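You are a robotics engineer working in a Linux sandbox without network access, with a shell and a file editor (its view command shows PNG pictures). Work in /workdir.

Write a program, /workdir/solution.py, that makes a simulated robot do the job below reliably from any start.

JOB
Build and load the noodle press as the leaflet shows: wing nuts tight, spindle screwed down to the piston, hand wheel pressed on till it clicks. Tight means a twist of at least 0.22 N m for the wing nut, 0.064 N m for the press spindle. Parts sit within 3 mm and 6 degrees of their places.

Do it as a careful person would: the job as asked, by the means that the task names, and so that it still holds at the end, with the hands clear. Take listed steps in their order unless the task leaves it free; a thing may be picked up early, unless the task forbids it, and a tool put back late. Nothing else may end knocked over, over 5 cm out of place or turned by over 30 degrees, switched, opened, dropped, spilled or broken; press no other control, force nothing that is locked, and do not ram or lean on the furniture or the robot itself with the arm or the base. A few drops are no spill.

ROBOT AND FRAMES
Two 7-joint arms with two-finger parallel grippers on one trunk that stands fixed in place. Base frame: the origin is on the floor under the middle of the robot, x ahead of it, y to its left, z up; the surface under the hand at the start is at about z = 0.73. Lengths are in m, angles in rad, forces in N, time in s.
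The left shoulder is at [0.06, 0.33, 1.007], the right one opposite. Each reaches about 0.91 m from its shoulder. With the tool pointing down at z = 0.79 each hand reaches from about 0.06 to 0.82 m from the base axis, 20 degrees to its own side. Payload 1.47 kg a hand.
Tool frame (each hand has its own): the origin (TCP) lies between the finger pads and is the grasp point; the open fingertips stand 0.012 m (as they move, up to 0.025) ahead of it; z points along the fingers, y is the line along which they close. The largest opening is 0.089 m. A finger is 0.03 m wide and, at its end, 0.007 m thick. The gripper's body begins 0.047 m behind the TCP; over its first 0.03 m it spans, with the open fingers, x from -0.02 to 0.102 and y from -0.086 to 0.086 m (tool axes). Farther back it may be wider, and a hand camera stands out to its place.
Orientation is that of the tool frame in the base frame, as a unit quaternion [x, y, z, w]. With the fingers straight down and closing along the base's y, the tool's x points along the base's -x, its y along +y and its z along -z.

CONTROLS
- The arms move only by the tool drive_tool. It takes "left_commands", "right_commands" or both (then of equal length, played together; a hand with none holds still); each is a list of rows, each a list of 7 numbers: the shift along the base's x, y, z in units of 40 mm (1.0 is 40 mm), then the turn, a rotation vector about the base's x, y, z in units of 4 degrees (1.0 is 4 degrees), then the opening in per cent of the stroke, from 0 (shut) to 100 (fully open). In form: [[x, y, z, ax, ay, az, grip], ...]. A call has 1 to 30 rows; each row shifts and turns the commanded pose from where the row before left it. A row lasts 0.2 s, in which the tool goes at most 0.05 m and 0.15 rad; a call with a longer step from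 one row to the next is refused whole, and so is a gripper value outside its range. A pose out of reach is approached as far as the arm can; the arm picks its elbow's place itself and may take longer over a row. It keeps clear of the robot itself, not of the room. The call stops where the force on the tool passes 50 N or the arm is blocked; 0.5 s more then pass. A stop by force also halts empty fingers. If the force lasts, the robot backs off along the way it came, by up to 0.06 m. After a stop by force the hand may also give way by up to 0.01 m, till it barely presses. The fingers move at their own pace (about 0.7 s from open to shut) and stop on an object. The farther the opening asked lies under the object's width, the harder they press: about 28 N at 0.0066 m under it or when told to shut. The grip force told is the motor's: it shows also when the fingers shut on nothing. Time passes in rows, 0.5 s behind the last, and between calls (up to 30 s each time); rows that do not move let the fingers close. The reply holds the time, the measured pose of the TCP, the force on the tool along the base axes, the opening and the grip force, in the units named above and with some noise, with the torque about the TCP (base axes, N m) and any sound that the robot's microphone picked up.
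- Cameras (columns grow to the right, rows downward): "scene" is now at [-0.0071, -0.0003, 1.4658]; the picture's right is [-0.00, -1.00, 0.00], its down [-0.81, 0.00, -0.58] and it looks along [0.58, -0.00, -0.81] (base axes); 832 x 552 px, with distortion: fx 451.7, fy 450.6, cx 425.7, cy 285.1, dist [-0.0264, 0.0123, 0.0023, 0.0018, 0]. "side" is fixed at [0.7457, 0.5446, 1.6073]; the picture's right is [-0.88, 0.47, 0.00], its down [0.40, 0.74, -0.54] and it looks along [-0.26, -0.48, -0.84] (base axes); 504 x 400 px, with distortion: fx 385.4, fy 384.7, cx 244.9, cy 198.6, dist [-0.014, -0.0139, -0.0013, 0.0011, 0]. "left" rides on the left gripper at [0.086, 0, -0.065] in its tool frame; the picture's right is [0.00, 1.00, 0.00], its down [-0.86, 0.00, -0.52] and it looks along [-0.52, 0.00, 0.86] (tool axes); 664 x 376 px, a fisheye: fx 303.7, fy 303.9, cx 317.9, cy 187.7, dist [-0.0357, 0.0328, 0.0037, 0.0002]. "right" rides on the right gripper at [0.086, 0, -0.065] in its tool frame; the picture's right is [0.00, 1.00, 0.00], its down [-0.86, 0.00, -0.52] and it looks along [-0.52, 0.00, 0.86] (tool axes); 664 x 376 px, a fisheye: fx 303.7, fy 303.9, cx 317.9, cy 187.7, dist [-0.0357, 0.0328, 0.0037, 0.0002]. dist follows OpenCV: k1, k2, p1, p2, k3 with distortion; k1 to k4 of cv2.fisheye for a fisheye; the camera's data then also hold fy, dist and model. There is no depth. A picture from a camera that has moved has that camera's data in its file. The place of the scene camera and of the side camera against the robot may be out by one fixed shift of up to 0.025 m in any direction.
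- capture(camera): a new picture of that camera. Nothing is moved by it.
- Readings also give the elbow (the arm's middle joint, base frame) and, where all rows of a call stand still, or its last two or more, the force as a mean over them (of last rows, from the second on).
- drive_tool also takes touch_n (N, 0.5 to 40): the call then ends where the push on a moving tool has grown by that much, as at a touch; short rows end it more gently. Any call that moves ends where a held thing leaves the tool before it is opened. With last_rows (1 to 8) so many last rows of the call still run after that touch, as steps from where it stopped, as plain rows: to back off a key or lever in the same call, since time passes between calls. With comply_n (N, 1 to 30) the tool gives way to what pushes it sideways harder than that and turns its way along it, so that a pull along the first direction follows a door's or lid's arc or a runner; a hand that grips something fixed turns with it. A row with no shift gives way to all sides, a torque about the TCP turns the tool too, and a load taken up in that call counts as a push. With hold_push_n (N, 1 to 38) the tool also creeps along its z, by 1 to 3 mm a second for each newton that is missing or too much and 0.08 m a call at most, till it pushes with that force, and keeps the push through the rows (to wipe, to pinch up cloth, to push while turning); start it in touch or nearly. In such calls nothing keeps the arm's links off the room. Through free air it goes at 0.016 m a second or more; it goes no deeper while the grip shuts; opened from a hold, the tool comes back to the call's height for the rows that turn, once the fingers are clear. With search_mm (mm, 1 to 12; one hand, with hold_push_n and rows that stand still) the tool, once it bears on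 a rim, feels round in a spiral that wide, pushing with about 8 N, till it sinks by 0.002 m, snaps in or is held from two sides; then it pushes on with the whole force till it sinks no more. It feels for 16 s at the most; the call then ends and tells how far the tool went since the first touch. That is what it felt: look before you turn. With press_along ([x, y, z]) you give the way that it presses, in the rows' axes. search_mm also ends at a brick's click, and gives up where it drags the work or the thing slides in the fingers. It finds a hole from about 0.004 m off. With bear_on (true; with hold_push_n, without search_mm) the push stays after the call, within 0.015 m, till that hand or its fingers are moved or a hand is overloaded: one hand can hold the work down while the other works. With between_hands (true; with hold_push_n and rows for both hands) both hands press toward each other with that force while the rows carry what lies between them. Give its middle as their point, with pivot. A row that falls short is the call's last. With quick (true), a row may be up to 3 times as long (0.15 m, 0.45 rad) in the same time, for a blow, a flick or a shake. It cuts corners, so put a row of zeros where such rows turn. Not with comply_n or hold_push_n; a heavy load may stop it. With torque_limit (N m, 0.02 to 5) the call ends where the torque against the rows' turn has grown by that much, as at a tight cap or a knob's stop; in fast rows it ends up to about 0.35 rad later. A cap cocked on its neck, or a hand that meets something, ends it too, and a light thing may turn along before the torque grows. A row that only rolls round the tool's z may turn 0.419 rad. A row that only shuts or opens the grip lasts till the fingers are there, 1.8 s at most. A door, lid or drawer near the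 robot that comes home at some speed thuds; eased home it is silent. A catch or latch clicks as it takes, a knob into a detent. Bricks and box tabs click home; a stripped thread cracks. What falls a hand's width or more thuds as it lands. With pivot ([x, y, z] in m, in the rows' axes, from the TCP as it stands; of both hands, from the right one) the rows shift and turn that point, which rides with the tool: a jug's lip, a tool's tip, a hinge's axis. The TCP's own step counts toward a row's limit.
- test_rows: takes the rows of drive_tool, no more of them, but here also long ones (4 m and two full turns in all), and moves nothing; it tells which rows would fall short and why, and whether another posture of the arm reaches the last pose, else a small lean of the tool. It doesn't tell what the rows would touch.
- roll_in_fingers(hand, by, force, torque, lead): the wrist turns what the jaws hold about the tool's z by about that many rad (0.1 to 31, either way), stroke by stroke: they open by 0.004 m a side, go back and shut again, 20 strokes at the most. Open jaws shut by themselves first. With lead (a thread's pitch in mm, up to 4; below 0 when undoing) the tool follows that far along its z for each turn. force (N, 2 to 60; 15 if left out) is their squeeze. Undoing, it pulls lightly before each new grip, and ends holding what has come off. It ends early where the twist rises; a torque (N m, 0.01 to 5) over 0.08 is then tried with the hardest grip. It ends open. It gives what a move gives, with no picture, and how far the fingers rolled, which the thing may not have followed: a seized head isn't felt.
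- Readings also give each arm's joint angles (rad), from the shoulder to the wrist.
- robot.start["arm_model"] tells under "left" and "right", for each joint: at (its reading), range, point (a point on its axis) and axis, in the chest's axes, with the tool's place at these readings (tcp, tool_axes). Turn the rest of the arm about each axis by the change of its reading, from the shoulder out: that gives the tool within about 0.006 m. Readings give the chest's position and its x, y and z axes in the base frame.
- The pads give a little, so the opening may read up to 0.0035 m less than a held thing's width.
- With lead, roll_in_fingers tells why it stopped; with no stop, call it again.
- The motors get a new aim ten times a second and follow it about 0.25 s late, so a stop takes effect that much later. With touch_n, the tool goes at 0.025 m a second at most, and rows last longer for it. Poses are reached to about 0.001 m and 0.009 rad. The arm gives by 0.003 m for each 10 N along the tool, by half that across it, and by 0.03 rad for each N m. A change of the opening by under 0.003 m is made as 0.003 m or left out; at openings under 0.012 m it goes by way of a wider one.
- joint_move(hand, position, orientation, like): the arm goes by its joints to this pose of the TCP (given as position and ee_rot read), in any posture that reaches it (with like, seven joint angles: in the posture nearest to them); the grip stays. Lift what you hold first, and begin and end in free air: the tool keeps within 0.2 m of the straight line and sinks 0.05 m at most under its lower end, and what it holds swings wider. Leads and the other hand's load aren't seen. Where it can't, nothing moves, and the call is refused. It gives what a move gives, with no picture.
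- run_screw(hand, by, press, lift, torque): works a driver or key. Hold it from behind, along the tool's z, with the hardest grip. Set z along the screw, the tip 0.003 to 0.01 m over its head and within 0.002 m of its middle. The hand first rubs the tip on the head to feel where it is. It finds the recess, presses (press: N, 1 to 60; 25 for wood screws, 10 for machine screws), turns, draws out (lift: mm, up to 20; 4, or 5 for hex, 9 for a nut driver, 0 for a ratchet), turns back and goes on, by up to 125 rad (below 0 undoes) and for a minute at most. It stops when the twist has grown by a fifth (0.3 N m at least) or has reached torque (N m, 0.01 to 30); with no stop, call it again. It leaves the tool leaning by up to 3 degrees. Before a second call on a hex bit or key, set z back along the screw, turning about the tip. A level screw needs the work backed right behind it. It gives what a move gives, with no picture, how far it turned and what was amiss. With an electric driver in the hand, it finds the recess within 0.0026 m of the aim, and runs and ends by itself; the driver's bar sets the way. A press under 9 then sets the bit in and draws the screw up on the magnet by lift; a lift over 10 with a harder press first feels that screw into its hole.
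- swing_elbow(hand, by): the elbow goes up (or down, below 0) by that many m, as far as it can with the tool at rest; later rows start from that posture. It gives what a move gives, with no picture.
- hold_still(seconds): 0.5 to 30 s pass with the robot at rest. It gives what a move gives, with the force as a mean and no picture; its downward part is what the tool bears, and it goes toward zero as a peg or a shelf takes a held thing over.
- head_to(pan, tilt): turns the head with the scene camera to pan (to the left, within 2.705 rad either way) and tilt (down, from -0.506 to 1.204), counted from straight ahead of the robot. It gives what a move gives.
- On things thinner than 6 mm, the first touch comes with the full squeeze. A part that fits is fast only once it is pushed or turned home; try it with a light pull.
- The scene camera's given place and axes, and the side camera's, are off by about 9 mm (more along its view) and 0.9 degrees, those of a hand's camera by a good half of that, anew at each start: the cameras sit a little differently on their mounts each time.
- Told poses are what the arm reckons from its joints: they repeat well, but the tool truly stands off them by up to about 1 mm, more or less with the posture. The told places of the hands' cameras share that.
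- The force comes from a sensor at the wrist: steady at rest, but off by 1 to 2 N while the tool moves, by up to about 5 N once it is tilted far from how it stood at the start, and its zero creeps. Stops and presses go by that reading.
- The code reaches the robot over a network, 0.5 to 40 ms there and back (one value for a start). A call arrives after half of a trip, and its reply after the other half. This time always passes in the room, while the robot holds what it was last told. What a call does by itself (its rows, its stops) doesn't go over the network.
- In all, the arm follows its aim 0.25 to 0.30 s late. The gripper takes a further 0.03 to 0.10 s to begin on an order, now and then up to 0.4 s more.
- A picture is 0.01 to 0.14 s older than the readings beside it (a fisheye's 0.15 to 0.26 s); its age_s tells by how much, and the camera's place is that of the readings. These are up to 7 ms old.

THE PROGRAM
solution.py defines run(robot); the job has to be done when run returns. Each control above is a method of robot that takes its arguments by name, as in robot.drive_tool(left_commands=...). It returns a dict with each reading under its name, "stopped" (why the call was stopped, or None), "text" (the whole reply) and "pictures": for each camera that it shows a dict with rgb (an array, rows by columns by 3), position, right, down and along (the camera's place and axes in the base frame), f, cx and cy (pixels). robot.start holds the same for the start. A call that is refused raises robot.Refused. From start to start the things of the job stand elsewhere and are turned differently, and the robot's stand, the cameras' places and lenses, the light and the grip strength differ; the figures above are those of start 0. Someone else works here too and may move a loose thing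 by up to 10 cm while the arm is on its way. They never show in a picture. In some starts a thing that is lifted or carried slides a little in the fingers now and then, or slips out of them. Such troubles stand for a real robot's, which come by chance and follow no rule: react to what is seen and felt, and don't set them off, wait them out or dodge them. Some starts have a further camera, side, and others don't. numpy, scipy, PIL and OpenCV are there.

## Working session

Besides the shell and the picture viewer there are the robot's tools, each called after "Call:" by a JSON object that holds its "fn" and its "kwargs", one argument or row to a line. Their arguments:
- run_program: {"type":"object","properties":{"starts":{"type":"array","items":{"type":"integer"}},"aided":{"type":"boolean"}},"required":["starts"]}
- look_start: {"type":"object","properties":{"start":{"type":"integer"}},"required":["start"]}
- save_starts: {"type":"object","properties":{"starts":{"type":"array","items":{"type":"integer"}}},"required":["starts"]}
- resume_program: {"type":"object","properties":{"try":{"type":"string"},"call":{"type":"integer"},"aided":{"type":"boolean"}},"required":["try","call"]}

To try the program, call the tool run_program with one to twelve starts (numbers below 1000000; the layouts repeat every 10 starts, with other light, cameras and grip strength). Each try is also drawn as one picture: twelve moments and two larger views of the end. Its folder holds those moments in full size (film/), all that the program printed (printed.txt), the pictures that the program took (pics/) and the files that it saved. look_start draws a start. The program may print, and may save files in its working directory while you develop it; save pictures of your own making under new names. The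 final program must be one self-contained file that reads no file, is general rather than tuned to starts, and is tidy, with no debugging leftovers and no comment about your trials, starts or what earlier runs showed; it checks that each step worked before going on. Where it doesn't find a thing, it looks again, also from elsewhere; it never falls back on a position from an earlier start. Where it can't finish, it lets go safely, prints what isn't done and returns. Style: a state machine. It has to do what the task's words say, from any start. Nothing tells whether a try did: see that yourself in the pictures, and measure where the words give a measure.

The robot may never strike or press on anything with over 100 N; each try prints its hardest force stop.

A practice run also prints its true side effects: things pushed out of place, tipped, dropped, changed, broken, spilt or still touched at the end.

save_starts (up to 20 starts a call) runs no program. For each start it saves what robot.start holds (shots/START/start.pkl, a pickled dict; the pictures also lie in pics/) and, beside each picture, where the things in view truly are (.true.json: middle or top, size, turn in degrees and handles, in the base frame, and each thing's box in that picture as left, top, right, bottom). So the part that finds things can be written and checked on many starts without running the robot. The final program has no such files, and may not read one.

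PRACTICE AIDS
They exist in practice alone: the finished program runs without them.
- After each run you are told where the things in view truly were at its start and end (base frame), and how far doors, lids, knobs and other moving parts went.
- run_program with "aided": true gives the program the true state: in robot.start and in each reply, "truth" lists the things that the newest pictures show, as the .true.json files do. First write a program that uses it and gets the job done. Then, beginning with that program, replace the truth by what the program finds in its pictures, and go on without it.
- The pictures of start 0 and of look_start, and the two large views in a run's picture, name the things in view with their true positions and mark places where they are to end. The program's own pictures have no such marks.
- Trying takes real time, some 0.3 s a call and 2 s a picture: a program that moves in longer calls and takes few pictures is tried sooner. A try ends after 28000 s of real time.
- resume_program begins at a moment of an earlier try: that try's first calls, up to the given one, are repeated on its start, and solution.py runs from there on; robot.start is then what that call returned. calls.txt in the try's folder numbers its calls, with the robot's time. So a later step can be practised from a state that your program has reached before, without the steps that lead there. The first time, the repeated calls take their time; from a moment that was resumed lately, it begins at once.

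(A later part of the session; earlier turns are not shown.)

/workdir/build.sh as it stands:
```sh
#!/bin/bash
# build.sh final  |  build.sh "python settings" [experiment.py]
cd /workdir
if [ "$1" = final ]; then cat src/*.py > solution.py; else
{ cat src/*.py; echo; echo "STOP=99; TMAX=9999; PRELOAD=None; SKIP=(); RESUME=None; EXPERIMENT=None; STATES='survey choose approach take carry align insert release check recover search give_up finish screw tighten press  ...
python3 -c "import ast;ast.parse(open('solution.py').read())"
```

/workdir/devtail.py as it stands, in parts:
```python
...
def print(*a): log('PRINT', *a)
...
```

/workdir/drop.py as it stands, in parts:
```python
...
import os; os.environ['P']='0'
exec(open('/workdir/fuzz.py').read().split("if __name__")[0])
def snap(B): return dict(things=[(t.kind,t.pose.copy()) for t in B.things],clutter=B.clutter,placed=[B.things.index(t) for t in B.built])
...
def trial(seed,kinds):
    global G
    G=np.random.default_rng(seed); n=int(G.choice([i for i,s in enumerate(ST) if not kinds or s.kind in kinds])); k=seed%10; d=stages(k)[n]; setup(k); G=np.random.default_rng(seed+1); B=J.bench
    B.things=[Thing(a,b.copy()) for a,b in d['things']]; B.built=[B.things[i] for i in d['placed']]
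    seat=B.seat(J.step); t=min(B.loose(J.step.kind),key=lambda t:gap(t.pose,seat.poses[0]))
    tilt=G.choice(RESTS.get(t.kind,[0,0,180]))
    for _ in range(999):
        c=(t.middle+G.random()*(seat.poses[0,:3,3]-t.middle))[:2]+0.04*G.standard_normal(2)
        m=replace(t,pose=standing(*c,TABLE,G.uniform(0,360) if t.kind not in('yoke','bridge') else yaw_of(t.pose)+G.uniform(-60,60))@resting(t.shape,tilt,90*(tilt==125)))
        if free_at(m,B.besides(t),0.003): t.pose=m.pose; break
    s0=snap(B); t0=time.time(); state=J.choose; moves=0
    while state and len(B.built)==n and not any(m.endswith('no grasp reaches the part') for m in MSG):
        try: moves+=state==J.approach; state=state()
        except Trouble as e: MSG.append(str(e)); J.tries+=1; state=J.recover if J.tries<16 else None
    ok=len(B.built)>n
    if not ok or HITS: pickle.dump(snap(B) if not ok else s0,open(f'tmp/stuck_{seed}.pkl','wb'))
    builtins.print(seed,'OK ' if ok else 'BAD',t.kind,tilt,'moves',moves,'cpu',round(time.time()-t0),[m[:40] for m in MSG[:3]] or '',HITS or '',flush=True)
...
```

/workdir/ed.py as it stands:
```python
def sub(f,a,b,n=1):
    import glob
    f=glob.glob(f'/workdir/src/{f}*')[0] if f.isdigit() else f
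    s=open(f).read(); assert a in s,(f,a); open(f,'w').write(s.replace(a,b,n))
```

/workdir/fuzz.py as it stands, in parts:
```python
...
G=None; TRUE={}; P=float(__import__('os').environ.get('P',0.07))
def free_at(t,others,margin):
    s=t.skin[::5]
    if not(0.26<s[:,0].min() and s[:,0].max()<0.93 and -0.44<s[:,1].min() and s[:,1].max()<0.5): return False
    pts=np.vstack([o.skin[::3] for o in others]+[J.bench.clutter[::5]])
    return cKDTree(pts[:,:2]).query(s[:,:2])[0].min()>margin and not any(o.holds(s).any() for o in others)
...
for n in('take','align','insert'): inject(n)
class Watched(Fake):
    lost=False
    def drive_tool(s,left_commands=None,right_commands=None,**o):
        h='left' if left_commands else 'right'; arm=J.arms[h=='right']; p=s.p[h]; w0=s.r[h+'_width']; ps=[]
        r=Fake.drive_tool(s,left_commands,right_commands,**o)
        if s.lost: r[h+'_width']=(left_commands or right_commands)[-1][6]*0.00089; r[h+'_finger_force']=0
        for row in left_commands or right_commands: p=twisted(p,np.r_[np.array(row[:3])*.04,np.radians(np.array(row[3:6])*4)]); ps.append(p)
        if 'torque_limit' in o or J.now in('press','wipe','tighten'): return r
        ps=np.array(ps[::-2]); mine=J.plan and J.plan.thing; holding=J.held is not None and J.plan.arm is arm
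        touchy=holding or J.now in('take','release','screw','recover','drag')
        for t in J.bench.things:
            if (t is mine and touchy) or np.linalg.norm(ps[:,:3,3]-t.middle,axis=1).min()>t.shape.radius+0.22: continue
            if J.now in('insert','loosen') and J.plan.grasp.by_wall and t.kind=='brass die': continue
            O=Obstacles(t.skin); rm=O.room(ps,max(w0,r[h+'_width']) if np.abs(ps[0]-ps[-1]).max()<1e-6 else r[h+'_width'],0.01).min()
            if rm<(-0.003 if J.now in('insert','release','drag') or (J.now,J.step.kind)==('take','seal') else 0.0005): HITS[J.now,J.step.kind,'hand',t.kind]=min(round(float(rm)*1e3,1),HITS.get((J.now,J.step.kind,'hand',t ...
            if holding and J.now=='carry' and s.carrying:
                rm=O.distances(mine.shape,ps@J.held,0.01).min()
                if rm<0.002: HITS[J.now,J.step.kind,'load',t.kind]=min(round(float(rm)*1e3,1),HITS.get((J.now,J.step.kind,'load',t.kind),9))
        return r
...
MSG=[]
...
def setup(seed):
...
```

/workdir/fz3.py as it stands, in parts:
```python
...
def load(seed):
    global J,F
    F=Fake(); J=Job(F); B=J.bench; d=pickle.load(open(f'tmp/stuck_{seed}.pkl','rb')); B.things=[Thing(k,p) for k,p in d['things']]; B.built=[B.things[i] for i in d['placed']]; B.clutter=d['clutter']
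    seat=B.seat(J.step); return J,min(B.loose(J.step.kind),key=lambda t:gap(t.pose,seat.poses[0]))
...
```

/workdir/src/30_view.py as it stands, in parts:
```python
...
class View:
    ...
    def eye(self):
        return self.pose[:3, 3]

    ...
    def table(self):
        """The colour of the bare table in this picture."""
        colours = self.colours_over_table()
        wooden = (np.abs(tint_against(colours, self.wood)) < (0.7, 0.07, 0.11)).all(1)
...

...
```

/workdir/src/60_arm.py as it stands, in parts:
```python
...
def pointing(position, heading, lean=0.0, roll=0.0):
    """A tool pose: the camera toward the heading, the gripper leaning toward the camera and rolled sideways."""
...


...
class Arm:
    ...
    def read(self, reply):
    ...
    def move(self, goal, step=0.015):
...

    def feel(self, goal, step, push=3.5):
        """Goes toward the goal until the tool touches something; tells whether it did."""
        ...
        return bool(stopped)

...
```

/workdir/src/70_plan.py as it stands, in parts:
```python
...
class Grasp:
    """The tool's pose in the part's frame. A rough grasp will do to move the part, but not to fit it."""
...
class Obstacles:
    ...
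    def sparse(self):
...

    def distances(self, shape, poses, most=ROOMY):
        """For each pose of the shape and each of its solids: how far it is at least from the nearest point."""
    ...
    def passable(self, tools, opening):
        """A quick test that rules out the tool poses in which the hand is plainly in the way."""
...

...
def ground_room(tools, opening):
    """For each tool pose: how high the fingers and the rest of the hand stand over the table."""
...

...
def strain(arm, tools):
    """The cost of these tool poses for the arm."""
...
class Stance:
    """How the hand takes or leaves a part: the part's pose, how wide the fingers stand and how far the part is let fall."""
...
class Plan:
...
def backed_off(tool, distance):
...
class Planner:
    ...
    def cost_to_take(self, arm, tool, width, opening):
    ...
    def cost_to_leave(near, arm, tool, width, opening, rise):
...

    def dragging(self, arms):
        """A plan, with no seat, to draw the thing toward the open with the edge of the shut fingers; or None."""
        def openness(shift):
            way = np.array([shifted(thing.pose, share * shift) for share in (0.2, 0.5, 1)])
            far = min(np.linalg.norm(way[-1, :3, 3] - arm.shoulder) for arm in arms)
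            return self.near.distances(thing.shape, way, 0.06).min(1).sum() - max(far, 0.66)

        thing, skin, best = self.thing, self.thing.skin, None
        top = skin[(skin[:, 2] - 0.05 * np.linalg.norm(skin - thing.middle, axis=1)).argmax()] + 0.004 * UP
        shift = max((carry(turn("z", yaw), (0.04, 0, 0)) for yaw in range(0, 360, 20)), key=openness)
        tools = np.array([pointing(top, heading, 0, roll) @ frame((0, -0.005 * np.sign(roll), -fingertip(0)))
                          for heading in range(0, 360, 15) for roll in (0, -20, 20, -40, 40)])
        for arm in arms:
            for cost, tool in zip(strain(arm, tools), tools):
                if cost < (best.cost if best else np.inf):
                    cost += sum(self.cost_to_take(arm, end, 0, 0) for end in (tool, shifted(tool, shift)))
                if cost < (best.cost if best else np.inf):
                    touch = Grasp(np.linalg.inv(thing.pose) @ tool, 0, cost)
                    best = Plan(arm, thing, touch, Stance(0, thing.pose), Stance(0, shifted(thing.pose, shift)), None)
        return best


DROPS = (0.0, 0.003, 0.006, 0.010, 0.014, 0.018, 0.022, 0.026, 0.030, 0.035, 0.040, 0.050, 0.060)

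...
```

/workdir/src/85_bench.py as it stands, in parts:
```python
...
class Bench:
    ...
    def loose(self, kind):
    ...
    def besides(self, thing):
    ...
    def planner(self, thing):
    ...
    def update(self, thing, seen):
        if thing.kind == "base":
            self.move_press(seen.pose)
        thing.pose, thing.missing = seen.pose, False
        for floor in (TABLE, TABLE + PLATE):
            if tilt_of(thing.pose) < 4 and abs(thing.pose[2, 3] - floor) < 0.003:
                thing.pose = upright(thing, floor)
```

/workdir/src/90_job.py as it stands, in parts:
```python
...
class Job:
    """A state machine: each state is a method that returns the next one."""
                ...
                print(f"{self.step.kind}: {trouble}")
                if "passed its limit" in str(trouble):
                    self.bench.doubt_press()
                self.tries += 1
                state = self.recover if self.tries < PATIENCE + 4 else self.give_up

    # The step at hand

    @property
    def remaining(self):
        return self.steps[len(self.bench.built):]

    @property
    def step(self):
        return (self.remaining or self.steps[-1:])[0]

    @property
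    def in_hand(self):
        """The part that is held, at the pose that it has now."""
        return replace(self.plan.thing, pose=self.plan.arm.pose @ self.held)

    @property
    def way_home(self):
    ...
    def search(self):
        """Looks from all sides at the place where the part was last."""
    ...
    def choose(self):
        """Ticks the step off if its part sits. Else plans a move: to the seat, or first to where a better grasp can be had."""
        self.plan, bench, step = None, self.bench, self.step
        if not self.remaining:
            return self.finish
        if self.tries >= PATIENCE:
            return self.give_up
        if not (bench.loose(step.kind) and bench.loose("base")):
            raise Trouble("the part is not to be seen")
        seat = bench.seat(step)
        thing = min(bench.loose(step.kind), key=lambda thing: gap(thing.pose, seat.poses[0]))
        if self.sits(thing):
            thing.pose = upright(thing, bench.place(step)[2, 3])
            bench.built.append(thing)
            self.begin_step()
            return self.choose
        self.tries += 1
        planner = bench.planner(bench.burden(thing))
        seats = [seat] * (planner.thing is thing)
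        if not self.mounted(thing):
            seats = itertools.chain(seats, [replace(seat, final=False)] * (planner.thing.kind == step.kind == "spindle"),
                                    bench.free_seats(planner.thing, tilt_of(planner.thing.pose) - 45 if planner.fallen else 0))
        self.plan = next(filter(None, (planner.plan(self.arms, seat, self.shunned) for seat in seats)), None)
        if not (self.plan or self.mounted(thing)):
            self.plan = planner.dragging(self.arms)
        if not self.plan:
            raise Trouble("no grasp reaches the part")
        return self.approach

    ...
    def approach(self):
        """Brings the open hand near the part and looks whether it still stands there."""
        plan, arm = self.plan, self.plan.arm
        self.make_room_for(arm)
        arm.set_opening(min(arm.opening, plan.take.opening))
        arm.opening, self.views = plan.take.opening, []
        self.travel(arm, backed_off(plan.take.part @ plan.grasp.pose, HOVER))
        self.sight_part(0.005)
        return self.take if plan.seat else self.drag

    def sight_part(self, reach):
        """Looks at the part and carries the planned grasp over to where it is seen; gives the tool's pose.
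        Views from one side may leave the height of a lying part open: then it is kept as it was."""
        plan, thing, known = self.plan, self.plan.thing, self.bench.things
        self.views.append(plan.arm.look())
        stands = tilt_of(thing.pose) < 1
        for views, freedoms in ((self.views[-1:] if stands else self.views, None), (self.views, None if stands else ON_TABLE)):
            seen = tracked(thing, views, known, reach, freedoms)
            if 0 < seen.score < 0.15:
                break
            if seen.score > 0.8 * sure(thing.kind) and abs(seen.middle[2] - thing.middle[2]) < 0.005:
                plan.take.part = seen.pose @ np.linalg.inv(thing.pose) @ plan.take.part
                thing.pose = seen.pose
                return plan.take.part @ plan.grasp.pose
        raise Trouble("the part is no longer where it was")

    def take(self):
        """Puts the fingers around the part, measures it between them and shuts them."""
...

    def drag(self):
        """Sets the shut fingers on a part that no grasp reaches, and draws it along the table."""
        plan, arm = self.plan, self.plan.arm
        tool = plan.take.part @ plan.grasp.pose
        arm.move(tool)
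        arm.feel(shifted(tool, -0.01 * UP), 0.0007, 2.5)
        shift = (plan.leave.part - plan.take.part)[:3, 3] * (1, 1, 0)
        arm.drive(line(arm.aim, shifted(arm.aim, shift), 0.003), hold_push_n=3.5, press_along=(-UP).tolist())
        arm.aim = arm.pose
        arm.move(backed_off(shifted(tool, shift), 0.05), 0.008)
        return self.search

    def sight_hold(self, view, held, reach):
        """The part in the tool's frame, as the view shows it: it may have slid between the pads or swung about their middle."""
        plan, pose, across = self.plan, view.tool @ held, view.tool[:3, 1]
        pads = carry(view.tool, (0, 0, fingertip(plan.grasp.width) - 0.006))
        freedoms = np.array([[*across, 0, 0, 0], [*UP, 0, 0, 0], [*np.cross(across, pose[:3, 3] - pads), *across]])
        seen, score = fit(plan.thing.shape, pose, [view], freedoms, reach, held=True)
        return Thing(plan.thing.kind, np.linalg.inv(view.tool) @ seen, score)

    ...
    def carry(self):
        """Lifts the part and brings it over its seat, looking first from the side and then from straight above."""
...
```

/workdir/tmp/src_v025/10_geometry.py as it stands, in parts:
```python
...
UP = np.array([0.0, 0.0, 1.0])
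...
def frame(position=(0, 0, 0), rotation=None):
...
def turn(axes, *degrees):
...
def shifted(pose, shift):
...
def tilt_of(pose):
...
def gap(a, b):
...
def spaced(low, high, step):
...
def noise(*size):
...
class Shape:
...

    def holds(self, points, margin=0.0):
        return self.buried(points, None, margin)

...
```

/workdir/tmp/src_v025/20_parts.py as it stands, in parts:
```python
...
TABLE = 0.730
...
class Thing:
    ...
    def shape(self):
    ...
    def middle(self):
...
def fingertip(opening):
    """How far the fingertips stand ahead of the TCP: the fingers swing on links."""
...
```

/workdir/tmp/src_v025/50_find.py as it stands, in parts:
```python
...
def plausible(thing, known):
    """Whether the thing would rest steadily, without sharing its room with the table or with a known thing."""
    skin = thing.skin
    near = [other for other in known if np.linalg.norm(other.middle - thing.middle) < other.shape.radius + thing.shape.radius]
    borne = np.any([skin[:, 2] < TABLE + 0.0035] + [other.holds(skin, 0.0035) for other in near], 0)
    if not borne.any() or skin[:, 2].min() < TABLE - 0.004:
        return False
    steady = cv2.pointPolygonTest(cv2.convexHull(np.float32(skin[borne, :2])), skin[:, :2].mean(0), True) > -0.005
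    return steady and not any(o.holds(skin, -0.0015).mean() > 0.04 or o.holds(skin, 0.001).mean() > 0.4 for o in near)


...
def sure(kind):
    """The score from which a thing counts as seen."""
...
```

```bash
cd /workdir && cat > ins.py <<'E'
import sys,re
# ins.py run nth : compact view of a failed insert
L=open(f'/workdir/runs/{sys.argv[1]}/log.txt',errors='ignore').read().split('\n')
k=[i for i,l in enumerate(L) if 'TROUBLE the part does not go' in l][int(sys.argv[2])-1]
p=max(i for i in range(k) if 'PLAN' in L[i])
for l in L[p:k]:
    if 'PLAN' in l or 'inhand' in l or 'fit' in l or 'capture' in l: print(l[:150])
    elif 'touch_n' in l:
        m=re.search(r'(#\d+).*?\} (\[.*?\]) F (\[.*?\]) T (\[.*?\]) w (\S+)',l); print('   ',*m.groups(),'stop' in l)
n=0
for l in L[k:]:
    if 'PLAN' in l or 'height' in l or 'found' in l:
        print(l[:170]); n+=1
        if n>3: break
E
python3 ins.py 029_start63 1; python3 ins.py 029_start68 1
```

```text
  PLAN short pillar F left cost 1.5 (0.1 0.2 1.2) w 0.0246 lean -30/-0 tip [ 0.  0. 27.] drop 0.003 | sw30 r40 s0.522 b0.55 | sw30 r-71 s0.400 b0.65 c
  #155 capture
    fit short pillar 0.79 d [-0.09  0.44  0.  ] rot [0. 0. 0.] at [0.7448, 0.4763, 0.73]
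    #157 [0.7363, 0.4676, 0.779] [0.7, 0.4, -0.5] [-0.01, 0.06, 0.0] 0.0468 False
  #159 capture
    fit short pillar 0.61 d [0.63 0.41 0.  ] rot [0. 0. 0.] at [0.7454, 0.4768, 0.73]
  #161 capture
    inhand short pillar 0.0015 0.58 d [-0.47  0.37  0.24] rot [-0.   -0.52  0.  ]
  #165 capture
  #167 capture
    inhand short pillar 0.0015 0.67 d [ 0.06 -0.13  0.11] rot [-0.    0.19 -0.  ]
    inhand short pillar 0.008 0.67 d [ 0.06 -0.13  0.11] rot [-0.    0.19  0.  ]
    fit base 0.69 d [0.16 0.18 0.  ] rot [ 0.    0.   -0.09] at [0.462, 0.0927, 0.73]
    #169 [0.5515, 0.1348, 0.9529] [0.9, 0.6, -0.6] [-0.1, 0.1, -0.08] 0.0249 True
    #171 [0.5521, 0.1348, 0.953] [0.4, 0.4, -0.3] [-0.12, 0.1, -0.08] 0.0249 True
    #173 [0.5517, 0.1345, 0.9527] [0.5, 0.5, -0.8] [-0.11, 0.05, -0.05] 0.0249 True
    #175 [0.5515, 0.1344, 0.9357] [0.8, 0.4, -0.8] [-0.09, 0.1, -0.07] 0.0249 True
  #176 capture
    inhand short pillar 0.0015 0.67 d [ 0.05 -0.1   0.08] rot [ 0.    0.15 -0.  ]
    inhand short pillar 0.008 0.68 d [ 0.05 -0.1   0.08] rot [ 0.    0.15 -0.  ]
    #178 [0.5512, 0.1344, 0.9354] [0.5, 0.7, -0.7] [-0.11, 0.09, -0.06] 0.0249 True
    #180 [0.5516, 0.1345, 0.9361] [-3.0, 1.4, 0.4] [-0.06, 0.2, -0.1] 0.0249 True
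    #182 [0.5517, 0.1345, 0.936] [-0.8, 0.8, -0.7] [-0.09, 0.11, -0.08] 0.0249 True
    #184 [0.5515, 0.1348, 0.936] [-0.6, -0.2, -1.0] [-0.13, 0.1, -0.07] 0.0249 True
  #185 capture
    inhand short pillar 0.0015 0.66 d [ 0.07 -0.1   0.12] rot [-0.   0.2  0. ]
    inhand short pillar 0.008 0.66 d [ 0.07 -0.1   0.12] rot [ 0.   0.2 -0. ]
    #187 [0.5517, 0.1347, 0.936] [-2.9, 0.6, 0.1] [-0.12, 0.2, -0.12] 0.0249 True
    #189 [0.5518, 0.1348, 0.9374] [-2.2, -0.9, -0.2] [-0.12, 0.18, -0.1] 0.0249 True
    #191 [0.5514, 0.1351, 0.936] [-2.8, -1.4, -0.1] [-0.11, 0.21, -0.1] 0.0249 True
    #193 [0.5512, 0.1354, 0.9378] [-1.9, -2.3, -0.6] [-0.24, 0.16, -0.11] 0.0249 True
  #194 capture
    inhand short pillar 0.0015 0.67 d [ 0.07 -0.05  0.16] rot [ 0.    0.25 -0.  ]
    inhand short pillar 0.008 0.67 d [ 0.07 -0.05  0.16] rot [0.   0.25 0.  ]
    #196 [0.5509, 0.1355, 0.9388] [0.1, -0.4, -1.3] [-0.14, 0.08, -0.07] 0.0249 True
    #198 [0.5509, 0.1356, 0.9358] [0.0, -2.0, -0.5] [-0.17, 0.09, -0.07] 0.0249 True
    height short pillar -0.0 drop 0.0 off [0.55 0.21] calls 2 offset [246.26 -14.04   0.33]
  PLAN short pillar F left cost 1.6 (0.1 0.3 1.2) w 0.0246 lean -30/-0 tip [ 0.  0. 27.] drop 0.003 | sw30 r-70 s0.442 b0.67 | sw30 r-71 s0.401 b0.66 cpu 7.7
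    height short pillar 0.9 drop 3.0 off [-0.4  -0.14] calls 7 offset [0.49 0.9  0.1 ]
  PLAN spindle S right cost 1.3 (1.2 0.1 0.1) w 0.012 lean -90/-0 tip [ 5. -0. 16.] drop 0.003 | sw18 r-28 s0.599 b0.95 | sw10 r83 s0.360 b0.63 cpu 1.2
  PLAN short pillar F left cost 2.0 (0.1 0.2 1.7) w 0.0246 lean -30/-0 tip [ 0.  0. 15.] drop 0.018 | sw30 r-43 s0.506 b0.53 | sw30 r41 s0.542 b0.59 c
  #161 capture
    fit short pillar 0.62 d [-0.26 -0.29  0.  ] rot [0. 0. 0.] at [0.7296, 0.216, 0.73]
    #163 [0.7212, 0.224, 0.7668] [-1.5, -0.5, -0.3] [0.06, -0.22, 0.09] 0.0468 False
  #165 capture
    fit short pillar 0.51 d [ 0.62 -0.34  0.  ] rot [0. 0. 0.] at [0.7302, 0.2156, 0.73]
  #167 capture
    inhand short pillar 0.0015 0.62 d [-0.14  0.13 -0.04] rot [-0.   -0.41  0.  ]
  #170 capture
  #172 capture
    inhand short pillar 0.0015 0.23 d [-1.58  1.02  2.44] rot [-0.   -0.44  0.  ]
    inhand short pillar 0.008 0.38 d [ 3.11 -0.64 -0.17] rot [ 0.    7.42 -0.  ]
    fit base 0.69 d [0.56 0.42 0.  ] rot [0.   0.   0.03] at [0.5189, -0.1162, 0.73]
    #174 [0.5225, -0.2092, 0.9445] [-0.9, -0.6, 0.1] [0.07, -0.18, 0.04] 0.0235 True
    #176 [0.5235, -0.2081, 0.9443] [-1.4, -0.4, 0.4] [0.08, -0.2, 0.04] 0.0235 True
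    #178 [0.5221, -0.2079, 0.9437] [-1.4, -0.6, 0.1] [0.1, -0.21, 0.05] 0.0235 True
    #180 [0.5218, -0.209, 0.9437] [-1.4, -0.8, -0.1] [0.11, -0.22, 0.06] 0.0235 True
  #181 capture
    inhand short pillar 0.0015 0.22 d [-0.14 -0.46 -2.56] rot [ 0.   -3.38 -0.  ]
    inhand short pillar 0.008 0.34 d [ 1.81 -0.58 -4.84] rot [ 0.   -0.61 -0.  ]
    #183 [0.5205, -0.2105, 0.9435] [-1.5, -0.4, 0.3] [0.08, -0.19, 0.04] 0.0235 True
    #185 [0.5206, -0.2093, 0.9437] [-1.4, -0.7, 0.3] [0.1, -0.22, 0.05] 0.0235 True
    #187 [0.5195, -0.2094, 0.9435] [-1.5, -0.4, 0.2] [0.08, -0.21, 0.05] 0.0235 True
    #189 [0.5184, -0.2093, 0.9428] [-1.6, -0.2, -0.3] [0.05, -0.16, 0.03] 0.0235 True
  #190 capture
    inhand short pillar 0.0015 0.32 d [-0.21  0.04  0.76] rot [-0.    0.43  0.  ]
    inhand short pillar 0.008 0.32 d [ 0.13 -0.    1.46] rot [0.   2.85 0.  ]
    #192 [0.5184, -0.2086, 0.9429] [-1.9, -0.3, -0.4] [0.06, -0.21, 0.03] 0.0235 True
    #194 [0.5183, -0.2073, 0.9426] [-1.8, 0.0, -0.5] [0.05, -0.15, 0.02] 0.0235 True
    #196 [0.5184, -0.2059, 0.9419] [-1.6, -0.2, -0.6] [0.1, -0.16, 0.04] 0.0235 True
    #198 [0.5168, -0.2058, 0.9366] [-1.5, -0.4, -0.9] [0.11, -0.17, 0.05] 0.0235 True
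  #199 capture
    inhand short pillar 0.0015 0.32 d [-0.34  0.02  1.09] rot [-0.    0.52 -0.  ]
    inhand short pillar 0.008 0.34 d [-0.15  0.41  2.59] rot [-0.    3.75 -0.  ]
    #201 [0.5189, -0.2057, 0.9424] [-1.7, 0.0, -0.8] [0.1, -0.17, 0.04] 0.0235 True
    #203 [0.518, -0.2059, 0.9417] [-1.4, -0.8, -0.7] [0.13, -0.19, 0.06] 0.0235 True
  found [('short pillar', '', [0.328, -0.128, 0.741], 93)] cpu 5.7
  PLAN short pillar F right cost 1.7 (0.2 0.2 1.4) w 0.0246 lean -75/-0 tip [ 8. -0. 43.] drop 0.006 | sw12 r-81 s0.263 b0.60 | sw75 r93 s0.377 b0.97 cpu 2.3
  found [('short pillar', '', [0.328, -0.128, 0.742], 89)] cpu 0.4
  PLAN short pillar F right cost 1.8 (0.2 0.6 1.1) w 0.0246 lean 45/-0 tip [ 0.  0. 27.] drop 0.006 | sw44 r-123 s0.330 b0.91 | sw45 r-67 s0.456 b0.96 cpu 1.1
```

```bash
cd /workdir && python3 ins.py 029_start61 1; python3 ins.py 029_start61 2
```

```text
  PLAN long pillar F left cost 1.7 (0.3 0.5 0.9) w 0.0246 lean 53/-0 tip [ 0.  0. 30.] drop 0.0 | sw37 r-29 s0.570 b0.46 | sw52 r-91 s0.570 b0.96 cpu 
  #429 capture
    fit long pillar 0.53 d [-0.58 -0.06 -1.02] rot [-1.22 -2.53 -0.01] at [0.8604, 0.2818, 0.7402]
    #431 [0.8193, 0.3014, 0.759] [0.9, 0.0, 0.0] [-0.03, 0.16, -0.05] 0.0473 False
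  #433 capture
    fit long pillar 0.57 d [-0.44 -0.06 -0.83] rot [ 1.27  2.56 -0.14] at [0.86, 0.2817, 0.7394]
  #436 capture
    inhand long pillar 0.0015 0.67 d [-0.18  0.95  0.15] rot [ 0.   -0.59 -0.  ]
  #440 capture
  #442 capture
    inhand long pillar 0.0015 0.70 d [ 0.31 -0.18 -0.58] rot [-0.    1.12 -0.  ]
    inhand long pillar 0.008 0.70 d [ 0.31 -0.18 -0.58] rot [-0.    1.12 -0.  ]
    fit base 0.35 d [0.23 1.43 0.  ] rot [ 0.    0.   -0.15] at [0.5678, -0.019, 0.73]
    fit base 0.35 d [0.22 1.43 0.  ] rot [ 0.    0.   -0.15] at [0.5678, -0.019, 0.73]
    #444 [0.5632, -0.1266, 0.9514] [0.3, -0.3, 1.0] [-0.03, 0.07, 0.06] 0.0247 True
    #446 [0.5636, -0.1274, 0.9513] [-0.4, 0.1, 0.5] [-0.04, -0.01, 0.0] 0.0247 True
    #448 [0.5623, -0.1278, 0.9516] [0.3, 0.1, 0.7] [-0.04, 0.03, 0.02] 0.0247 True
    #450 [0.5645, -0.1267, 0.9512] [-0.2, -0.1, 0.6] [-0.01, 0.01, 0.03] 0.0247 True
  #451 capture
    inhand long pillar 0.0015 0.75 d [ 0.34 -0.24 -0.6 ] rot [0.   1.19 0.  ]
    inhand long pillar 0.008 0.75 d [ 0.34 -0.24 -0.6 ] rot [0.   1.19 0.  ]
    #453 [0.5634, -0.1269, 0.9517] [0.4, -0.5, 0.9] [0.01, 0.03, 0.07] 0.0247 True
    #455 [0.5632, -0.1281, 0.9513] [0.3, -0.1, 0.6] [-0.02, 0.06, 0.06] 0.0247 True
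    #457 [0.5644, -0.1285, 0.9513] [0.2, -0.2, 0.7] [-0.02, 0.05, 0.04] 0.0247 True
    #459 [0.5643, -0.1297, 0.9513] [0.0, 0.2, 0.9] [-0.08, 0.05, 0.0] 0.0247 True
  #460 capture
    inhand long pillar 0.0015 0.69 d [ 0.37 -0.25 -0.62] rot [-0.    1.24 -0.  ]
    inhand long pillar 0.008 0.69 d [ 0.37 -0.25 -0.62] rot [-0.    1.24 -0.  ]
    #462 [0.5651, -0.1289, 0.9514] [0.3, 0.0, 0.8] [-0.05, 0.05, 0.03] 0.0247 True
    #464 [0.5661, -0.1293, 0.9514] [0.3, 0.0, 0.9] [-0.06, 0.08, 0.04] 0.0247 True
    #466 [0.5678, -0.1286, 0.9514] [0.4, -0.1, 0.8] [-0.04, 0.06, 0.04] 0.0247 True
    #468 [0.5668, -0.1302, 0.9514] [0.1, -0.3, 0.9] [-0.03, 0.06, 0.05] 0.0247 True
  #469 capture
    inhand long pillar 0.0015 0.69 d [ 0.35 -0.26 -0.71] rot [0.   1.34 0.  ]
    inhand long pillar 0.008 0.69 d [ 0.35 -0.26 -0.71] rot [0.   1.35 0.  ]
    #471 [0.5675, -0.1308, 0.9513] [0.3, -0.5, 0.8] [-0.01, 0.07, 0.08] 0.0247 True
    #473 [0.5661, -0.1308, 0.9514] [0.3, -0.3, 0.7] [-0.01, 0.07, 0.06] 0.0247 True
    height long pillar 2.3 drop 3.0 off [-0.34  0.52] calls 2 offset [215.34 -73.72   0.29]
  PLAN long pillar F right cost 1.1 (0.1 0.0 1.0) w 0.0246 lean -0/-0 tip [ 0.  0. 30.] drop 0.006 | sw0 r2 s0.376 b0.71 | sw0 r7 s0.497 b0.91 cpu 9.8
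    height long pillar 4.6 drop 6.0 off [-0.32 -0.43] calls 7 offset [0.33 4.6  0.13]
  PLAN bridge S right cost 2.3 (2.0 0.2 0.1) w 0.032 lean -0/22 tip [ 0. 10. 19.] drop 0.0 | sw22 r-27 s0.617 b0.77 | sw22 r-85 s0.358 b0.67 cpu 1.5
  PLAN bridge F left cost 1.3 (1.2 0.0 0.0) w 0.021 lean -0/-0 tip [-34.   0.   3.] drop 0.0 | sw0 r-77 s0.395 b0.68 | sw0 r-59 s0.553 b0.97 cpu 0.0
  #532 capture
    fit bridge 0.64 d [-1.05  1.14  0.  ] rot [ 0.    0.   -0.05] at [0.3877, -0.0188, 0.73]
    #534 [0.4042, 0.01, 0.758] [0.1, -0.4, 0.2] [0.06, 0.01, 0.03] 0.0429 False
  #536 capture
    fit bridge 0.61 d [0.19 0.16 0.  ] rot [0.   0.   0.01] at [0.3879, -0.0187, 0.73]
  #539 capture
    inhand bridge 0.0015 0.50 d [-0.06  0.98  0.85] rot [ 0.   -0.39  0.  ]
  #542 capture
  #544 capture
    inhand bridge 0.0015 0.50 d [ 0.05  0.14 -0.15] rot [-0.   0.3 -0. ]
    inhand bridge 0.008 0.50 d [ 0.05  0.14 -0.15] rot [-0.   0.3  0. ]
    fit base 0.80 d [-0.69 -1.    0.  ] rot [ 0.    0.   -0.18] at [0.5676, -0.021, 0.73]
    #546 [0.5819, 0.0126, 0.9333] [0.0, -1.1, -1.6] [0.25, 0.04, 0.04] 0.0208 True
    #548 [0.5817, 0.0121, 0.9333] [0.0, 0.5, -1.1] [0.26, 0.05, 0.05] 0.0208 True
    #550 [0.5807, 0.0126, 0.9251] [0.2, -0.2, -1.5] [0.3, 0.01, 0.05] 0.0208 True
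    #552 [0.5809, 0.0132, 0.9143] [0.8, -0.2, -1.4] [0.15, -0.04, 0.15] 0.0208 True
  #553 capture
    inhand bridge 0.0015 0.50 d [ 0.06  0.02 -0.1 ] rot [ 0.    0.34 -0.  ]
    inhand bridge 0.008 0.49 d [ 0.06  0.02 -0.1 ] rot [ 0.    0.34 -0.  ]
    #555 [0.5815, 0.0126, 0.916] [0.3, -0.6, -1.7] [0.2, 0.02, 0.05] 0.0208 True
    #557 [0.5804, 0.0131, 0.9153] [0.5, -0.8, -1.8] [0.27, 0.02, 0.09] 0.0208 True
    #559 [0.581, 0.0126, 0.9156] [0.1, 1.8, -0.7] [0.23, 0.1, 0.06] 0.0208 True
    #561 [0.5801, 0.0128, 0.9156] [3.2, -0.1, -2.0] [0.29, 0.02, 0.04] 0.0208 True
  #562 capture
    inhand bridge 0.0015 0.48 d [ 0.05  0.08 -0.08] rot [-0.    0.27  0.  ]
    inhand bridge 0.008 0.48 d [ 0.05  0.08 -0.09] rot [-0.    0.27  0.  ]
    #564 [0.581, 0.0128, 0.9152] [1.3, -0.5, -1.5] [0.23, 0.05, 0.16] 0.0208 True
    #566 [0.5805, 0.0129, 0.9157] [1.5, -0.3, -1.6] [0.25, 0.03, 0.17] 0.0208 True
    #568 [0.5804, 0.0127, 0.9154] [2.2, 0.9, -1.7] [0.32, 0.05, 0.25] 0.0208 True
    #570 [0.5805, 0.0127, 0.9169] [1.2, -0.4, -2.4] [0.29, 0.04, 0.06] 0.0208 True
  #571 capture
    inhand bridge 0.0015 0.50 d [ 0.04 -0.11 -0.1 ] rot [-0.    0.25  0.  ]
    inhand bridge 0.008 0.50 d [ 0.04 -0.11 -0.1 ] rot [0.   0.25 0.  ]
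    #573 [0.5806, 0.0128, 0.9156] [0.3, 0.5, -1.8] [0.24, 0.04, 0.03] 0.0208 True
    #575 [0.5804, 0.0125, 0.9156] [1.3, 1.8, -1.6] [0.21, 0.0, 0.03] 0.0208 True
    height bridge 0.2 drop 0.0 off [ 0.28 -1.04] calls 2 offset [ 192.37 -145.78    0.26]
  PLAN bridge F left cost 1.3 (1.2 0.0 0.0) w 0.021 lean -0/-0 tip [-34.   0.   3.] drop 0.0 | sw0 r2 s0.371 b0.66 | sw0 r-59 s0.553 b0.97 cpu 0.0
    height bridge -0.1 drop 0.0 off [-0.05  1.07] calls 7 offset [ 1.08 -0.12  0.1 ]
  PLAN wing nut F right cost 1.4 (1.2 0.0 0.2) w 0.018 lean -0/-0 tip [0. 0. 2.] drop 0.0 | sw0 r-71 s0.353 b0.63 | sw0 r7 s0.605 b1.00 cpu 0.4
```

```bash
cd /workdir && export OMP_NUM_THREADS=1 OPENBLAS_NUM_THREADS=1 && cat > /tmp/e1.py <<'E'
from ed import sub
import re
f='/workdir/src/70_plan.py'; s=open(f).read()
a=s.index("    def dragging(self, arms):"); b=s.index("DROPS = (")
s=s[:a]+'''    def promise(self, arms, shift):
        """How much room the thing has after this shift, less how far it is out of easy reach."""
        way = np.array([shifted(self.thing.pose, share * shift) for share in spaced(0, 1, 0.2)])
        free, tidy = (things.distances(self.thing.shape, way, 0.05).min(1) for things in (self.near, self.clutter))
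        if free.min() < min(free[0] - 0.0015, 0.002) or tidy.min() < min(tidy[0], 0):
            return -np.inf
        end = self.thing.middle + shift
        far = min(np.linalg.norm(end - arm.shoulder) for arm in arms)
        return min(free[-1], tidy[-1] + 0.02) - 1.5 * np.maximum((far - 0.72, abs(end[1]) - 0.3, 0.36 - end[0]), 0).sum()

    def pushers(self, heading):
        """Tool poses with the shut fingers behind the thing, as it is to go toward the heading, and how far behind."""
        skin, ahead = self.thing.skin, carry(turn("z", heading), (1, 0, 0))
        swings = [np.eye(4)] + [turn("ZYZ", yaw, swing, -yaw) for swing in (20, 40, 60) for yaw in range(0, 360, 45)]
        tools = np.array([swing @ pointing((0, 0, 0), heading + yaw) @ frame(-fingertip(0) * UP)
                          for swing in swings for yaw in range(0, 360, 90)])
        tools[:, 2, 3] += skin[:, 2].min() - TABLE - ground_room(tools, 0)[:, 0]
        rear = self.thing.middle * (1, 1, 0) + ahead * ((skin - self.thing.middle) @ ahead).min()
        for behind, height in itertools.product((0.012, 0.021, 0.033), (0.0025, 0.009, 0.017)):
            if height < np.ptp(skin[:, 2]) - 0.004:
                yield frame(rear - behind * ahead + height * UP) @ tools, behind

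    def pushing(self, arms):
        """A plan, with no seat, to push the thing toward the open; or None. Chance varies it from try to try."""
        shifts = [(heading, length, carry(turn("z", heading), (1, 0, 0))) for heading in range(0, 360, 20) for length in (0.03, 0.06)]
        promises = np.array([self.promise(arms, length * ahead) for _, length, ahead in shifts]) + 0.004 * noise(len(shifts))
        for k in np.argsort(-promises)[:np.isfinite(promises).sum()]:
            (heading, length, ahead), options = shifts[k], []
            for (starts, behind), arm in itertools.product(self.pushers(heading), arms):
                stroke = (length + behind - 0.01) * ahead
                costs = np.maximum(strain(arm, starts), strain(arm, frame(stroke) @ starts)) + 30 * behind + 60 * starts[:, 2, 3]
                options += [(cost, arm, start, stroke) for cost, start in zip(costs, starts) if np.isfinite(cost)]
            for _, arm, start, stroke in sorted(options, key=lambda option: option[0]):
                way = np.array([shifted(start, share * stroke) for share in (0, 0.5, 1)])
                if not (self.near.passable(way, 0).all() and self.itself.passable(way[:1], 0).all()):
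                    continue
                if self.cost_to_take(arm, start, 0, 0) + sum(self.cost_to_leave(self.near, arm, tool, 0, 0, 0.05) for tool in way) < 4:
                    pose = self.thing.pose
                    return Plan(arm, self.thing, Grasp(np.linalg.inv(pose) @ start, 0, 0), Stance(0, pose), Stance(0, shifted(pose, stroke)), None)
        return None


'''+s[b:]
open(f,'w').write(s)
f='/workdir/src/90_job.py'; s=open(f).read()
a=s.index("    def drag(self):"); b=s.index("    def sight_hold(")
s=s[:a]+'''    def push(self):
        """Sets the shut fingers behind a part that no grasp reaches, and pushes it along."""
        plan, arm = self.plan, self.plan.arm
        end = plan.leave.part @ plan.grasp.pose
        start = shifted(end, (plan.take.part - plan.leave.part)[:3, 3] * (1, 1, 0))
        arm.move(backed_off(start, 0.045))
        if not arm.feel(start, 0.005):
            arm.feel(end, 0.004, 7.0)
        arm.move(backed_off(arm.aim, 0.05), 0.008)
        return self.search

'''+s[b:]
s=s.replace("planner.dragging(","planner.pushing(").replace("self.drag","self.push")
open(f,'w').write(s)
sub('90', """            if seen.score > 0.8 * sure(thing.kind) and abs(seen.middle[2] - thing.middle[2]) < 0.005:
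""", """            if seen.score > 0.8 * sure(thing.kind) and abs(seen.middle[2] - thing.middle[2]) < 0.005 and seen.sunk < 0.001:
""")
sub('20', """    def holds(self, points, margin=0.0):
        return self.shape.holds(""", """    @property
    def sunk(self):
        \"\"\"How deep the thing would be in the table.\"\"\"
        return max(TABLE - self.skin[:, 2].min(), 0.0)

    def holds(self, points, margin=0.0):
        return self.shape.holds(""")
sub('85', "thing.pose, thing.missing = seen.pose, False", "thing.pose, thing.missing = shifted(seen.pose, seen.sunk * UP), False")
sub('50', "skin[:, 2].min() < TABLE - 0.004", "thing.sunk > 0.004")
E
PYTHONPATH=$PYTHONPATH:/workdir python3 /tmp/e1.py; sed -i 's/divert drag/divert push/' build.sh; sed -i "s/'recover','drag'/'recover','push'/; s/'release','drag'/'release'/" fuzz.py; grep -n "drag" fuzz.py mock.py drop.py src/*; ./build.sh final; cat mock.py | head -50
```

```text
mock.py:38:for n in 'survey choose approach take carry align insert release check recover search give_up finish screw tighten press loosen wipe divert drag'.split():
# mock.py layouts... : the state machine against a kinematic stand-in (no pictures)
import glob,pickle,sys,time,traceback
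exec(''.join(open(f).read() for f in sorted(glob.glob('/workdir/src/*.py'))))
class Fake:
    class Refused(Exception): pass
    def __init__(s):
        s.start=pickle.load(open('shots/0/start.pkl','rb')); s.r=dict(s.start); s.t=0; s.tz=0
        s.p={h:frame(s.r[h+'_position'],Rotation.from_quat(s.r[h+'_ee_rot']).as_matrix()) for h in('left','right')}
    def drive_tool(s,left_commands=None,right_commands=None,**o):
        h='left' if left_commands else 'right'; rows=left_commands or right_commands; stopped=None; text=''; arm=J.arms[h=='right']
        for r in rows:
            d=np.array(r[:3])*.04; w=np.radians(np.array(r[3:6])*4)
            roll=np.linalg.norm(np.cross(w,s.p[h][:3,2]))<0.01 and np.linalg.norm(d)<0.002
            assert np.linalg.norm(d)<=0.05 and np.linalg.norm(w)<=(0.419 if roll else 0.15),(d,w)
            s.p[h]=twisted(s.p[h],np.r_[d,w]); s.t+=0.2*max(1,np.linalg.norm(d)/0.005 if 'touch_n' in o else 1)
            if arm.stretch(s.p[h])>0.649: print('  STRETCH',J.now,arm.stretch(s.p[h]))
            if 'torque_limit' in o:
                if J.turned>THREADS[J.step.kind].whole: stopped='torque'; break
            elif J.now=='tighten' and np.linalg.norm(w)>0: s.tz+=0.05
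        if J.now!='tighten': s.tz=0
        if J.now=='press' and 'touch_n' in o: text='heard: snap'; s.p[h][2,3]+=0.030; stopped='force on the tool'
        s.t+=0.5; w=r[6]*0.00089; f=0
        if J.plan and w<J.plan.grasp.width-0.001: w,f=J.plan.grasp.shut or J.plan.grasp.width,28
        q=list(s.r[h+'_joint angles']); q[2]=0; q[6]=arm.side*arm.posture(s.p[h])[6]
        if abs(q[6])>3.0: print('  ROLL',J.now,q[6])
        s.r=dict(s.r,**{h+'_position':s.p[h][:3,3].tolist(),h+'_ee_rot':Rotation.from_matrix(s.p[h][:3,:3]).as_quat(),h+'_width':w,h+'_finger_force':f,h+'_torque':[0,0,s.tz],h+'_joint angles':q},stopped=stopped,text=text)
        return s.r
    def joint_move(s,**k): return s.r
    swing_elbow=joint_move
class V:
    def __init__(s,arm): s.tool=arm.pose
    def hide(s,t): pass
Arm.look=lambda s:V(s)
def fitted(thing,*a,**k): return replace(thing,score=0.7)
def fit(shape,pose,*a,**k): return pose,0.7
lines=lambda *a:True
Bench.take_stock=lambda *a:None
for n in 'survey choose approach take carry align insert release check recover search give_up finish screw tighten press loosen wipe divert drag'.split():
    def w(n=n,f=getattr(Job,n)):
        def g(s): s.now=n; return f(s)
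        return g
    setattr(Job,n,w())
Job.survey=lambda s:s.give_up
fitted0=fitted
for i in map(int,sys.argv[1:]):
    t0=time.time(); F=Fake(); J=Job(F); d=pickle.load(open(f'tmp/pre_{i}.pkl','rb')); J.bench.things=[Thing(k,p) for k,p in d['things']]; J.bench.clutter=d['clutter']
    try: J.run(J.choose)
    except Exception: traceback.print_exc()
    print(i,'built',len(J.bench.built),'sim',round(F.t),'cpu',round(time.time()-t0),flush=True)
```

```bash
cd /workdir && export OMP_NUM_THREADS=1 OPENBLAS_NUM_THREADS=1 && sed -i 's/divert drag/divert push/' mock.py && cat > /tmp/e2.py <<'E'
s=open('/workdir/fuzz.py').read()
s=s.replace("class Watched(Fake):","""_push=Job.push
def push(s):
    t=s.plan.thing; r=_push(s); d=(s.plan.leave.part-s.plan.take.part)[:3,3]; d=d*(1-0.008/np.linalg.norm(d)); MSG.append(f'push {(d[:2]*1e3).round()} sw{180-tilt_of(s.plan.take.part@s.plan.grasp.pose):.0f}')
    p=shifted(t.pose,d); TRUE[t]=p
    if not t.shape.round or tilt_of(p)>5:
        c=frame(carry(p,t.shape.middle)); q=c@turn('z',G.uniform(-25,25))@np.linalg.inv(c)@p
        if free_at(replace(t,pose=q),J.bench.besides(t),0.001): TRUE[t]=q
    return r
Job.push=push
class Watched(Fake):""")
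open('/workdir/fuzz.py','w').write(s)
E
python3 /tmp/e2.py; cat > stuck.py <<'E'
# stuck.py files... : go on from saved states (tmp/stuck_*.pkl or RUN:snapindex) till the step is done
exec(open('/workdir/drop.py').read().split("\nif __name__")[0])
for f in sys.argv[1:]:
    d=pickle.load(open(f,'rb')) if f.endswith('.pkl') else [s for s in pickle.load(open(f"runs/{f.split(':')[0]}/dev.pkl",'rb'))['snaps'] if s['n']==int(f.split(':')[1])][0]
    setup(0); B=J.bench; B.things=[Thing(a,b.copy()) for a,b in d['things']]; B.built=[B.things[i] for i in d['placed']]; B.clutter=d['clutter']; n=len(B.built); kind=J.step.kind
    t0=time.time(); state=J.choose; moves=0
    while state and len(B.built)==n and not any(m.endswith('no grasp reaches the part') for m in MSG):
        try: moves+=state==J.approach; state=state()
        except Trouble as e: MSG.append(str(e)); J.tries+=1; state=J.recover if J.tries<16 else None
    builtins.print(f,'OK ' if len(B.built)>n else 'BAD',kind,'moves',moves,'cpu',round(time.time()-t0),[m[:40] for m in MSG[:6]] or '',HITS or '',flush=True)
E
ls tmp/stuck_*; (timeout 550 python3 stuck.py 029_start68:644 029_start66:352 $(ls tmp/stuck_* | head -8) > /tmp/s1.txt 2>&1 &); timeout 550 python3 stuck.py $(ls tmp/stuck_* | tail -n +9 | head -12) 2>&1 | cut -c1-250; sleep 20; cut -c1-250 /tmp/s1.txt
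```

```text
tmp/stuck_1057.pkl
tmp/stuck_1062.pkl
tmp/stuck_1064.pkl
tmp/stuck_1084.pkl
tmp/stuck_1121.pkl
tmp/stuck_1124.pkl
tmp/stuck_1193.pkl
tmp/stuck_12.pkl
tmp/stuck_27.pkl
tmp/stuck_28.pkl
tmp/stuck_31.pkl
tmp/stuck_33.pkl
tmp/stuck_37.pkl
tmp/stuck_38.pkl
tmp/stuck_27.pkl OK  wing nut moves 3 cpu 2 ['push [-41. -35.] sw60'] 
tmp/stuck_28.pkl OK  long pillar moves 2 cpu 1  
tmp/stuck_31.pkl BAD seal moves 0 cpu 0 ['no grasp reaches the part'] 
tmp/stuck_33.pkl OK  long pillar moves 2 cpu 2  
tmp/stuck_37.pkl OK  wing nut moves 3 cpu 1 ['push [-48. -40.] sw60'] 
tmp/stuck_38.pkl OK  wing nut moves 3 cpu 1 ['push [-12.  21.] sw20'] 
```

```bash
cd /workdir && sleep 45; cut -c1-250 /tmp/s1.txt; pgrep -f stuck.py
```

```text
31022
31032
```

```bash
cd /workdir && pkill -f stuck.py; export OMP_NUM_THREADS=1 OPENBLAS_NUM_THREADS=1 && cat > t29.py <<'E'
exec(open('/workdir/drop.py').read().split("\nif __name__")[0])
np.set_printoptions(precision=3,suppress=True,linewidth=200)
d=[s for s in pickle.load(open("runs/029_start68/dev.pkl",'rb'))['snaps'] if s['n']==644][0]
setup(0); B=J.bench; B.things=[Thing(a,b.copy()) for a,b in d['things']]; B.built=[B.things[i] for i in d['placed']]; B.clutter=d['clutter']
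t=B.loose('wing nut')[0]; P=B.planner(t); builtins.print(t.middle,len(P.clutter.points),len(P.near.points),len(P.near.sparse.points))
for h in range(0,360,20): builtins.print(h,[round(P.promise(J.arms,l*carry(turn('z',h),(1,0,0))),3) for l in (.03,.06)])
t0=time.time(); p=P.pushing(J.arms); builtins.print(time.time()-t0,p and (p.leave.part-p.take.part)[:3,3])
E
timeout 300 python3 t29.py
```

```text
[ 0.789 -0.509  0.737] 1091 15987 1750
0 [np.float64(-0.421), np.float64(-0.463)]
20 [np.float64(-0.404), np.float64(-0.421)]
40 [np.float64(-0.388), np.float64(-0.39)]
60 [np.float64(-0.374), np.float64(-0.35)]
80 [np.float64(-0.364), np.float64(-0.323)]
100 [np.float64(-0.36), -inf]
120 [np.float64(-0.357), -inf]
140 [np.float64(-0.357), -inf]
160 [np.float64(-0.361), np.float64(-0.312)]
180 [np.float64(-0.371), np.float64(-0.332)]
200 [np.float64(-0.388), np.float64(-0.364)]
220 [np.float64(-0.405), np.float64(-0.416)]
240 [np.float64(-0.427), np.float64(-0.467)]
260 [np.float64(-0.448), -inf]
280 [np.float64(-0.461), -inf]
300 [np.float64(-0.464), np.float64(-0.546)]
320 [np.float64(-0.457), np.float64(-0.531)]
340 [np.float64(-0.442), np.float64(-0.502)]
0.07562851905822754 [-0.058  0.021  0.   ]
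```

```bash
cd /workdir && export OMP_NUM_THREADS=1 OPENBLAS_NUM_THREADS=1; (timeout 550 python3 stuck.py 029_start66:352 $(ls tmp/stuck_* | head -8) > /tmp/s1.txt 2>&1 &); timeout 500 python3 stuck.py 029_start68:644 | cut -c1-300;  cut -c1-250 /tmp/s1.txt
```

```text
029_start68:644 BAD wing nut moves 6 cpu 100 ['the part is no longer where it was', 'the part is no longer where it was', 'the part is no longer where it was', 'the part is no longer where it was', 'the part is no longer where it was', 'the part is no longer where it was'] 
029_start66:352 BAD piston moves 6 cpu 45 ['the part is no longer where it was', 'the part is no longer where it was', 'the part is no longer where it was', 'the part is no longer where it was', 'the part is no longer where it was', 'the part is no l
tmp/stuck_1057.pkl OK  wing nut moves 4 cpu 37 ['push [-51.  18.] sw40'] 
```

```bash
cd /workdir && pkill -f stuck.py; export OMP_NUM_THREADS=1 OPENBLAS_NUM_THREADS=1; cat > /tmp/e1.py <<'E'
from ed import sub
sub('85', """                lost = [thing for thing in self.things if thing.kind == kind and thing.missing]
                self.update(min(lost, key=lambda thing: gap(thing.pose, new.pose)), new) if lost else self.things.append(new)
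""", """                lost = [thing for thing in self.things if thing.kind == kind and thing.missing]
                if not lost:
                    self.things.append(new)
                self.update(min(lost or [new], key=lambda thing: gap(thing.pose, new.pose)), new)
""")
E
PYTHONPATH=$PYTHONPATH:/workdir python3 /tmp/e1.py; sed -i "s/n=len(B.built); kind=J.step.kind/n=len(B.built); kind=J.step.kind; [setattr(t,'pose',shifted(t.pose,t.sunk*UP)) for t in B.things]/" stuck.py; sed -i "s/B.clutter=d\['clutter'\]$/B.clutter=d['clutter']; [setattr(t,'pose',shifted(t.pose,t.sunk*UP)) for t in B.things]/" fuzz.py; sed -i "s/^    seat=B.seat(J.step); t=min/    [setattr(t,'pose',shifted(t.pose,t.sunk*UP)) for t in B.things]; seat=B.seat(J.step); t=min/" drop.py
(timeout 550 python3 stuck.py 029_start66:352 $(ls tmp/stuck_* | head -8) > /tmp/s1.txt 2>&1 &); timeout 500 python3 stuck.py 029_start68:644 | cut -c1-300; while pgrep -f stuck.py >/dev/null; do sleep 5; done; cut -c1-250 /tmp/s1.txt
```

```text
029_start68:644 OK  wing nut moves 4 cpu 27 ['push [-51.  18.] sw20'] 
029_start66:352 OK  piston moves 1 cpu 4  
tmp/stuck_1057.pkl OK  wing nut moves 4 cpu 39 ['push [-51. -18.] sw40'] 
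tmp/stuck_1062.pkl OK  wing nut moves 4 cpu 27 ['push [27. 47.] sw20'] 
tmp/stuck_1064.pkl OK  wing nut moves 3 cpu 15  
tmp/stuck_1084.pkl OK  short pillar moves 2 cpu 3 ['push [27. 47.] sw0'] 
tmp/stuck_1121.pkl OK  short pillar moves 2 cpu 5 ['push [-27.  47.] sw40'] 
tmp/stuck_1124.pkl BAD wing nut moves 7 cpu 52 ['push [  9. -53.] sw40', 'there is no free way for the hand', 'there is no free way for the hand', 'there is no free way for the hand', 'there is no free way for the hand', 'there is no free way for the
tmp/stuck_1193.pkl OK  wheel moves 3 cpu 4  
tmp/stuck_12.pkl OK  short pillar moves 2 cpu 1  
```

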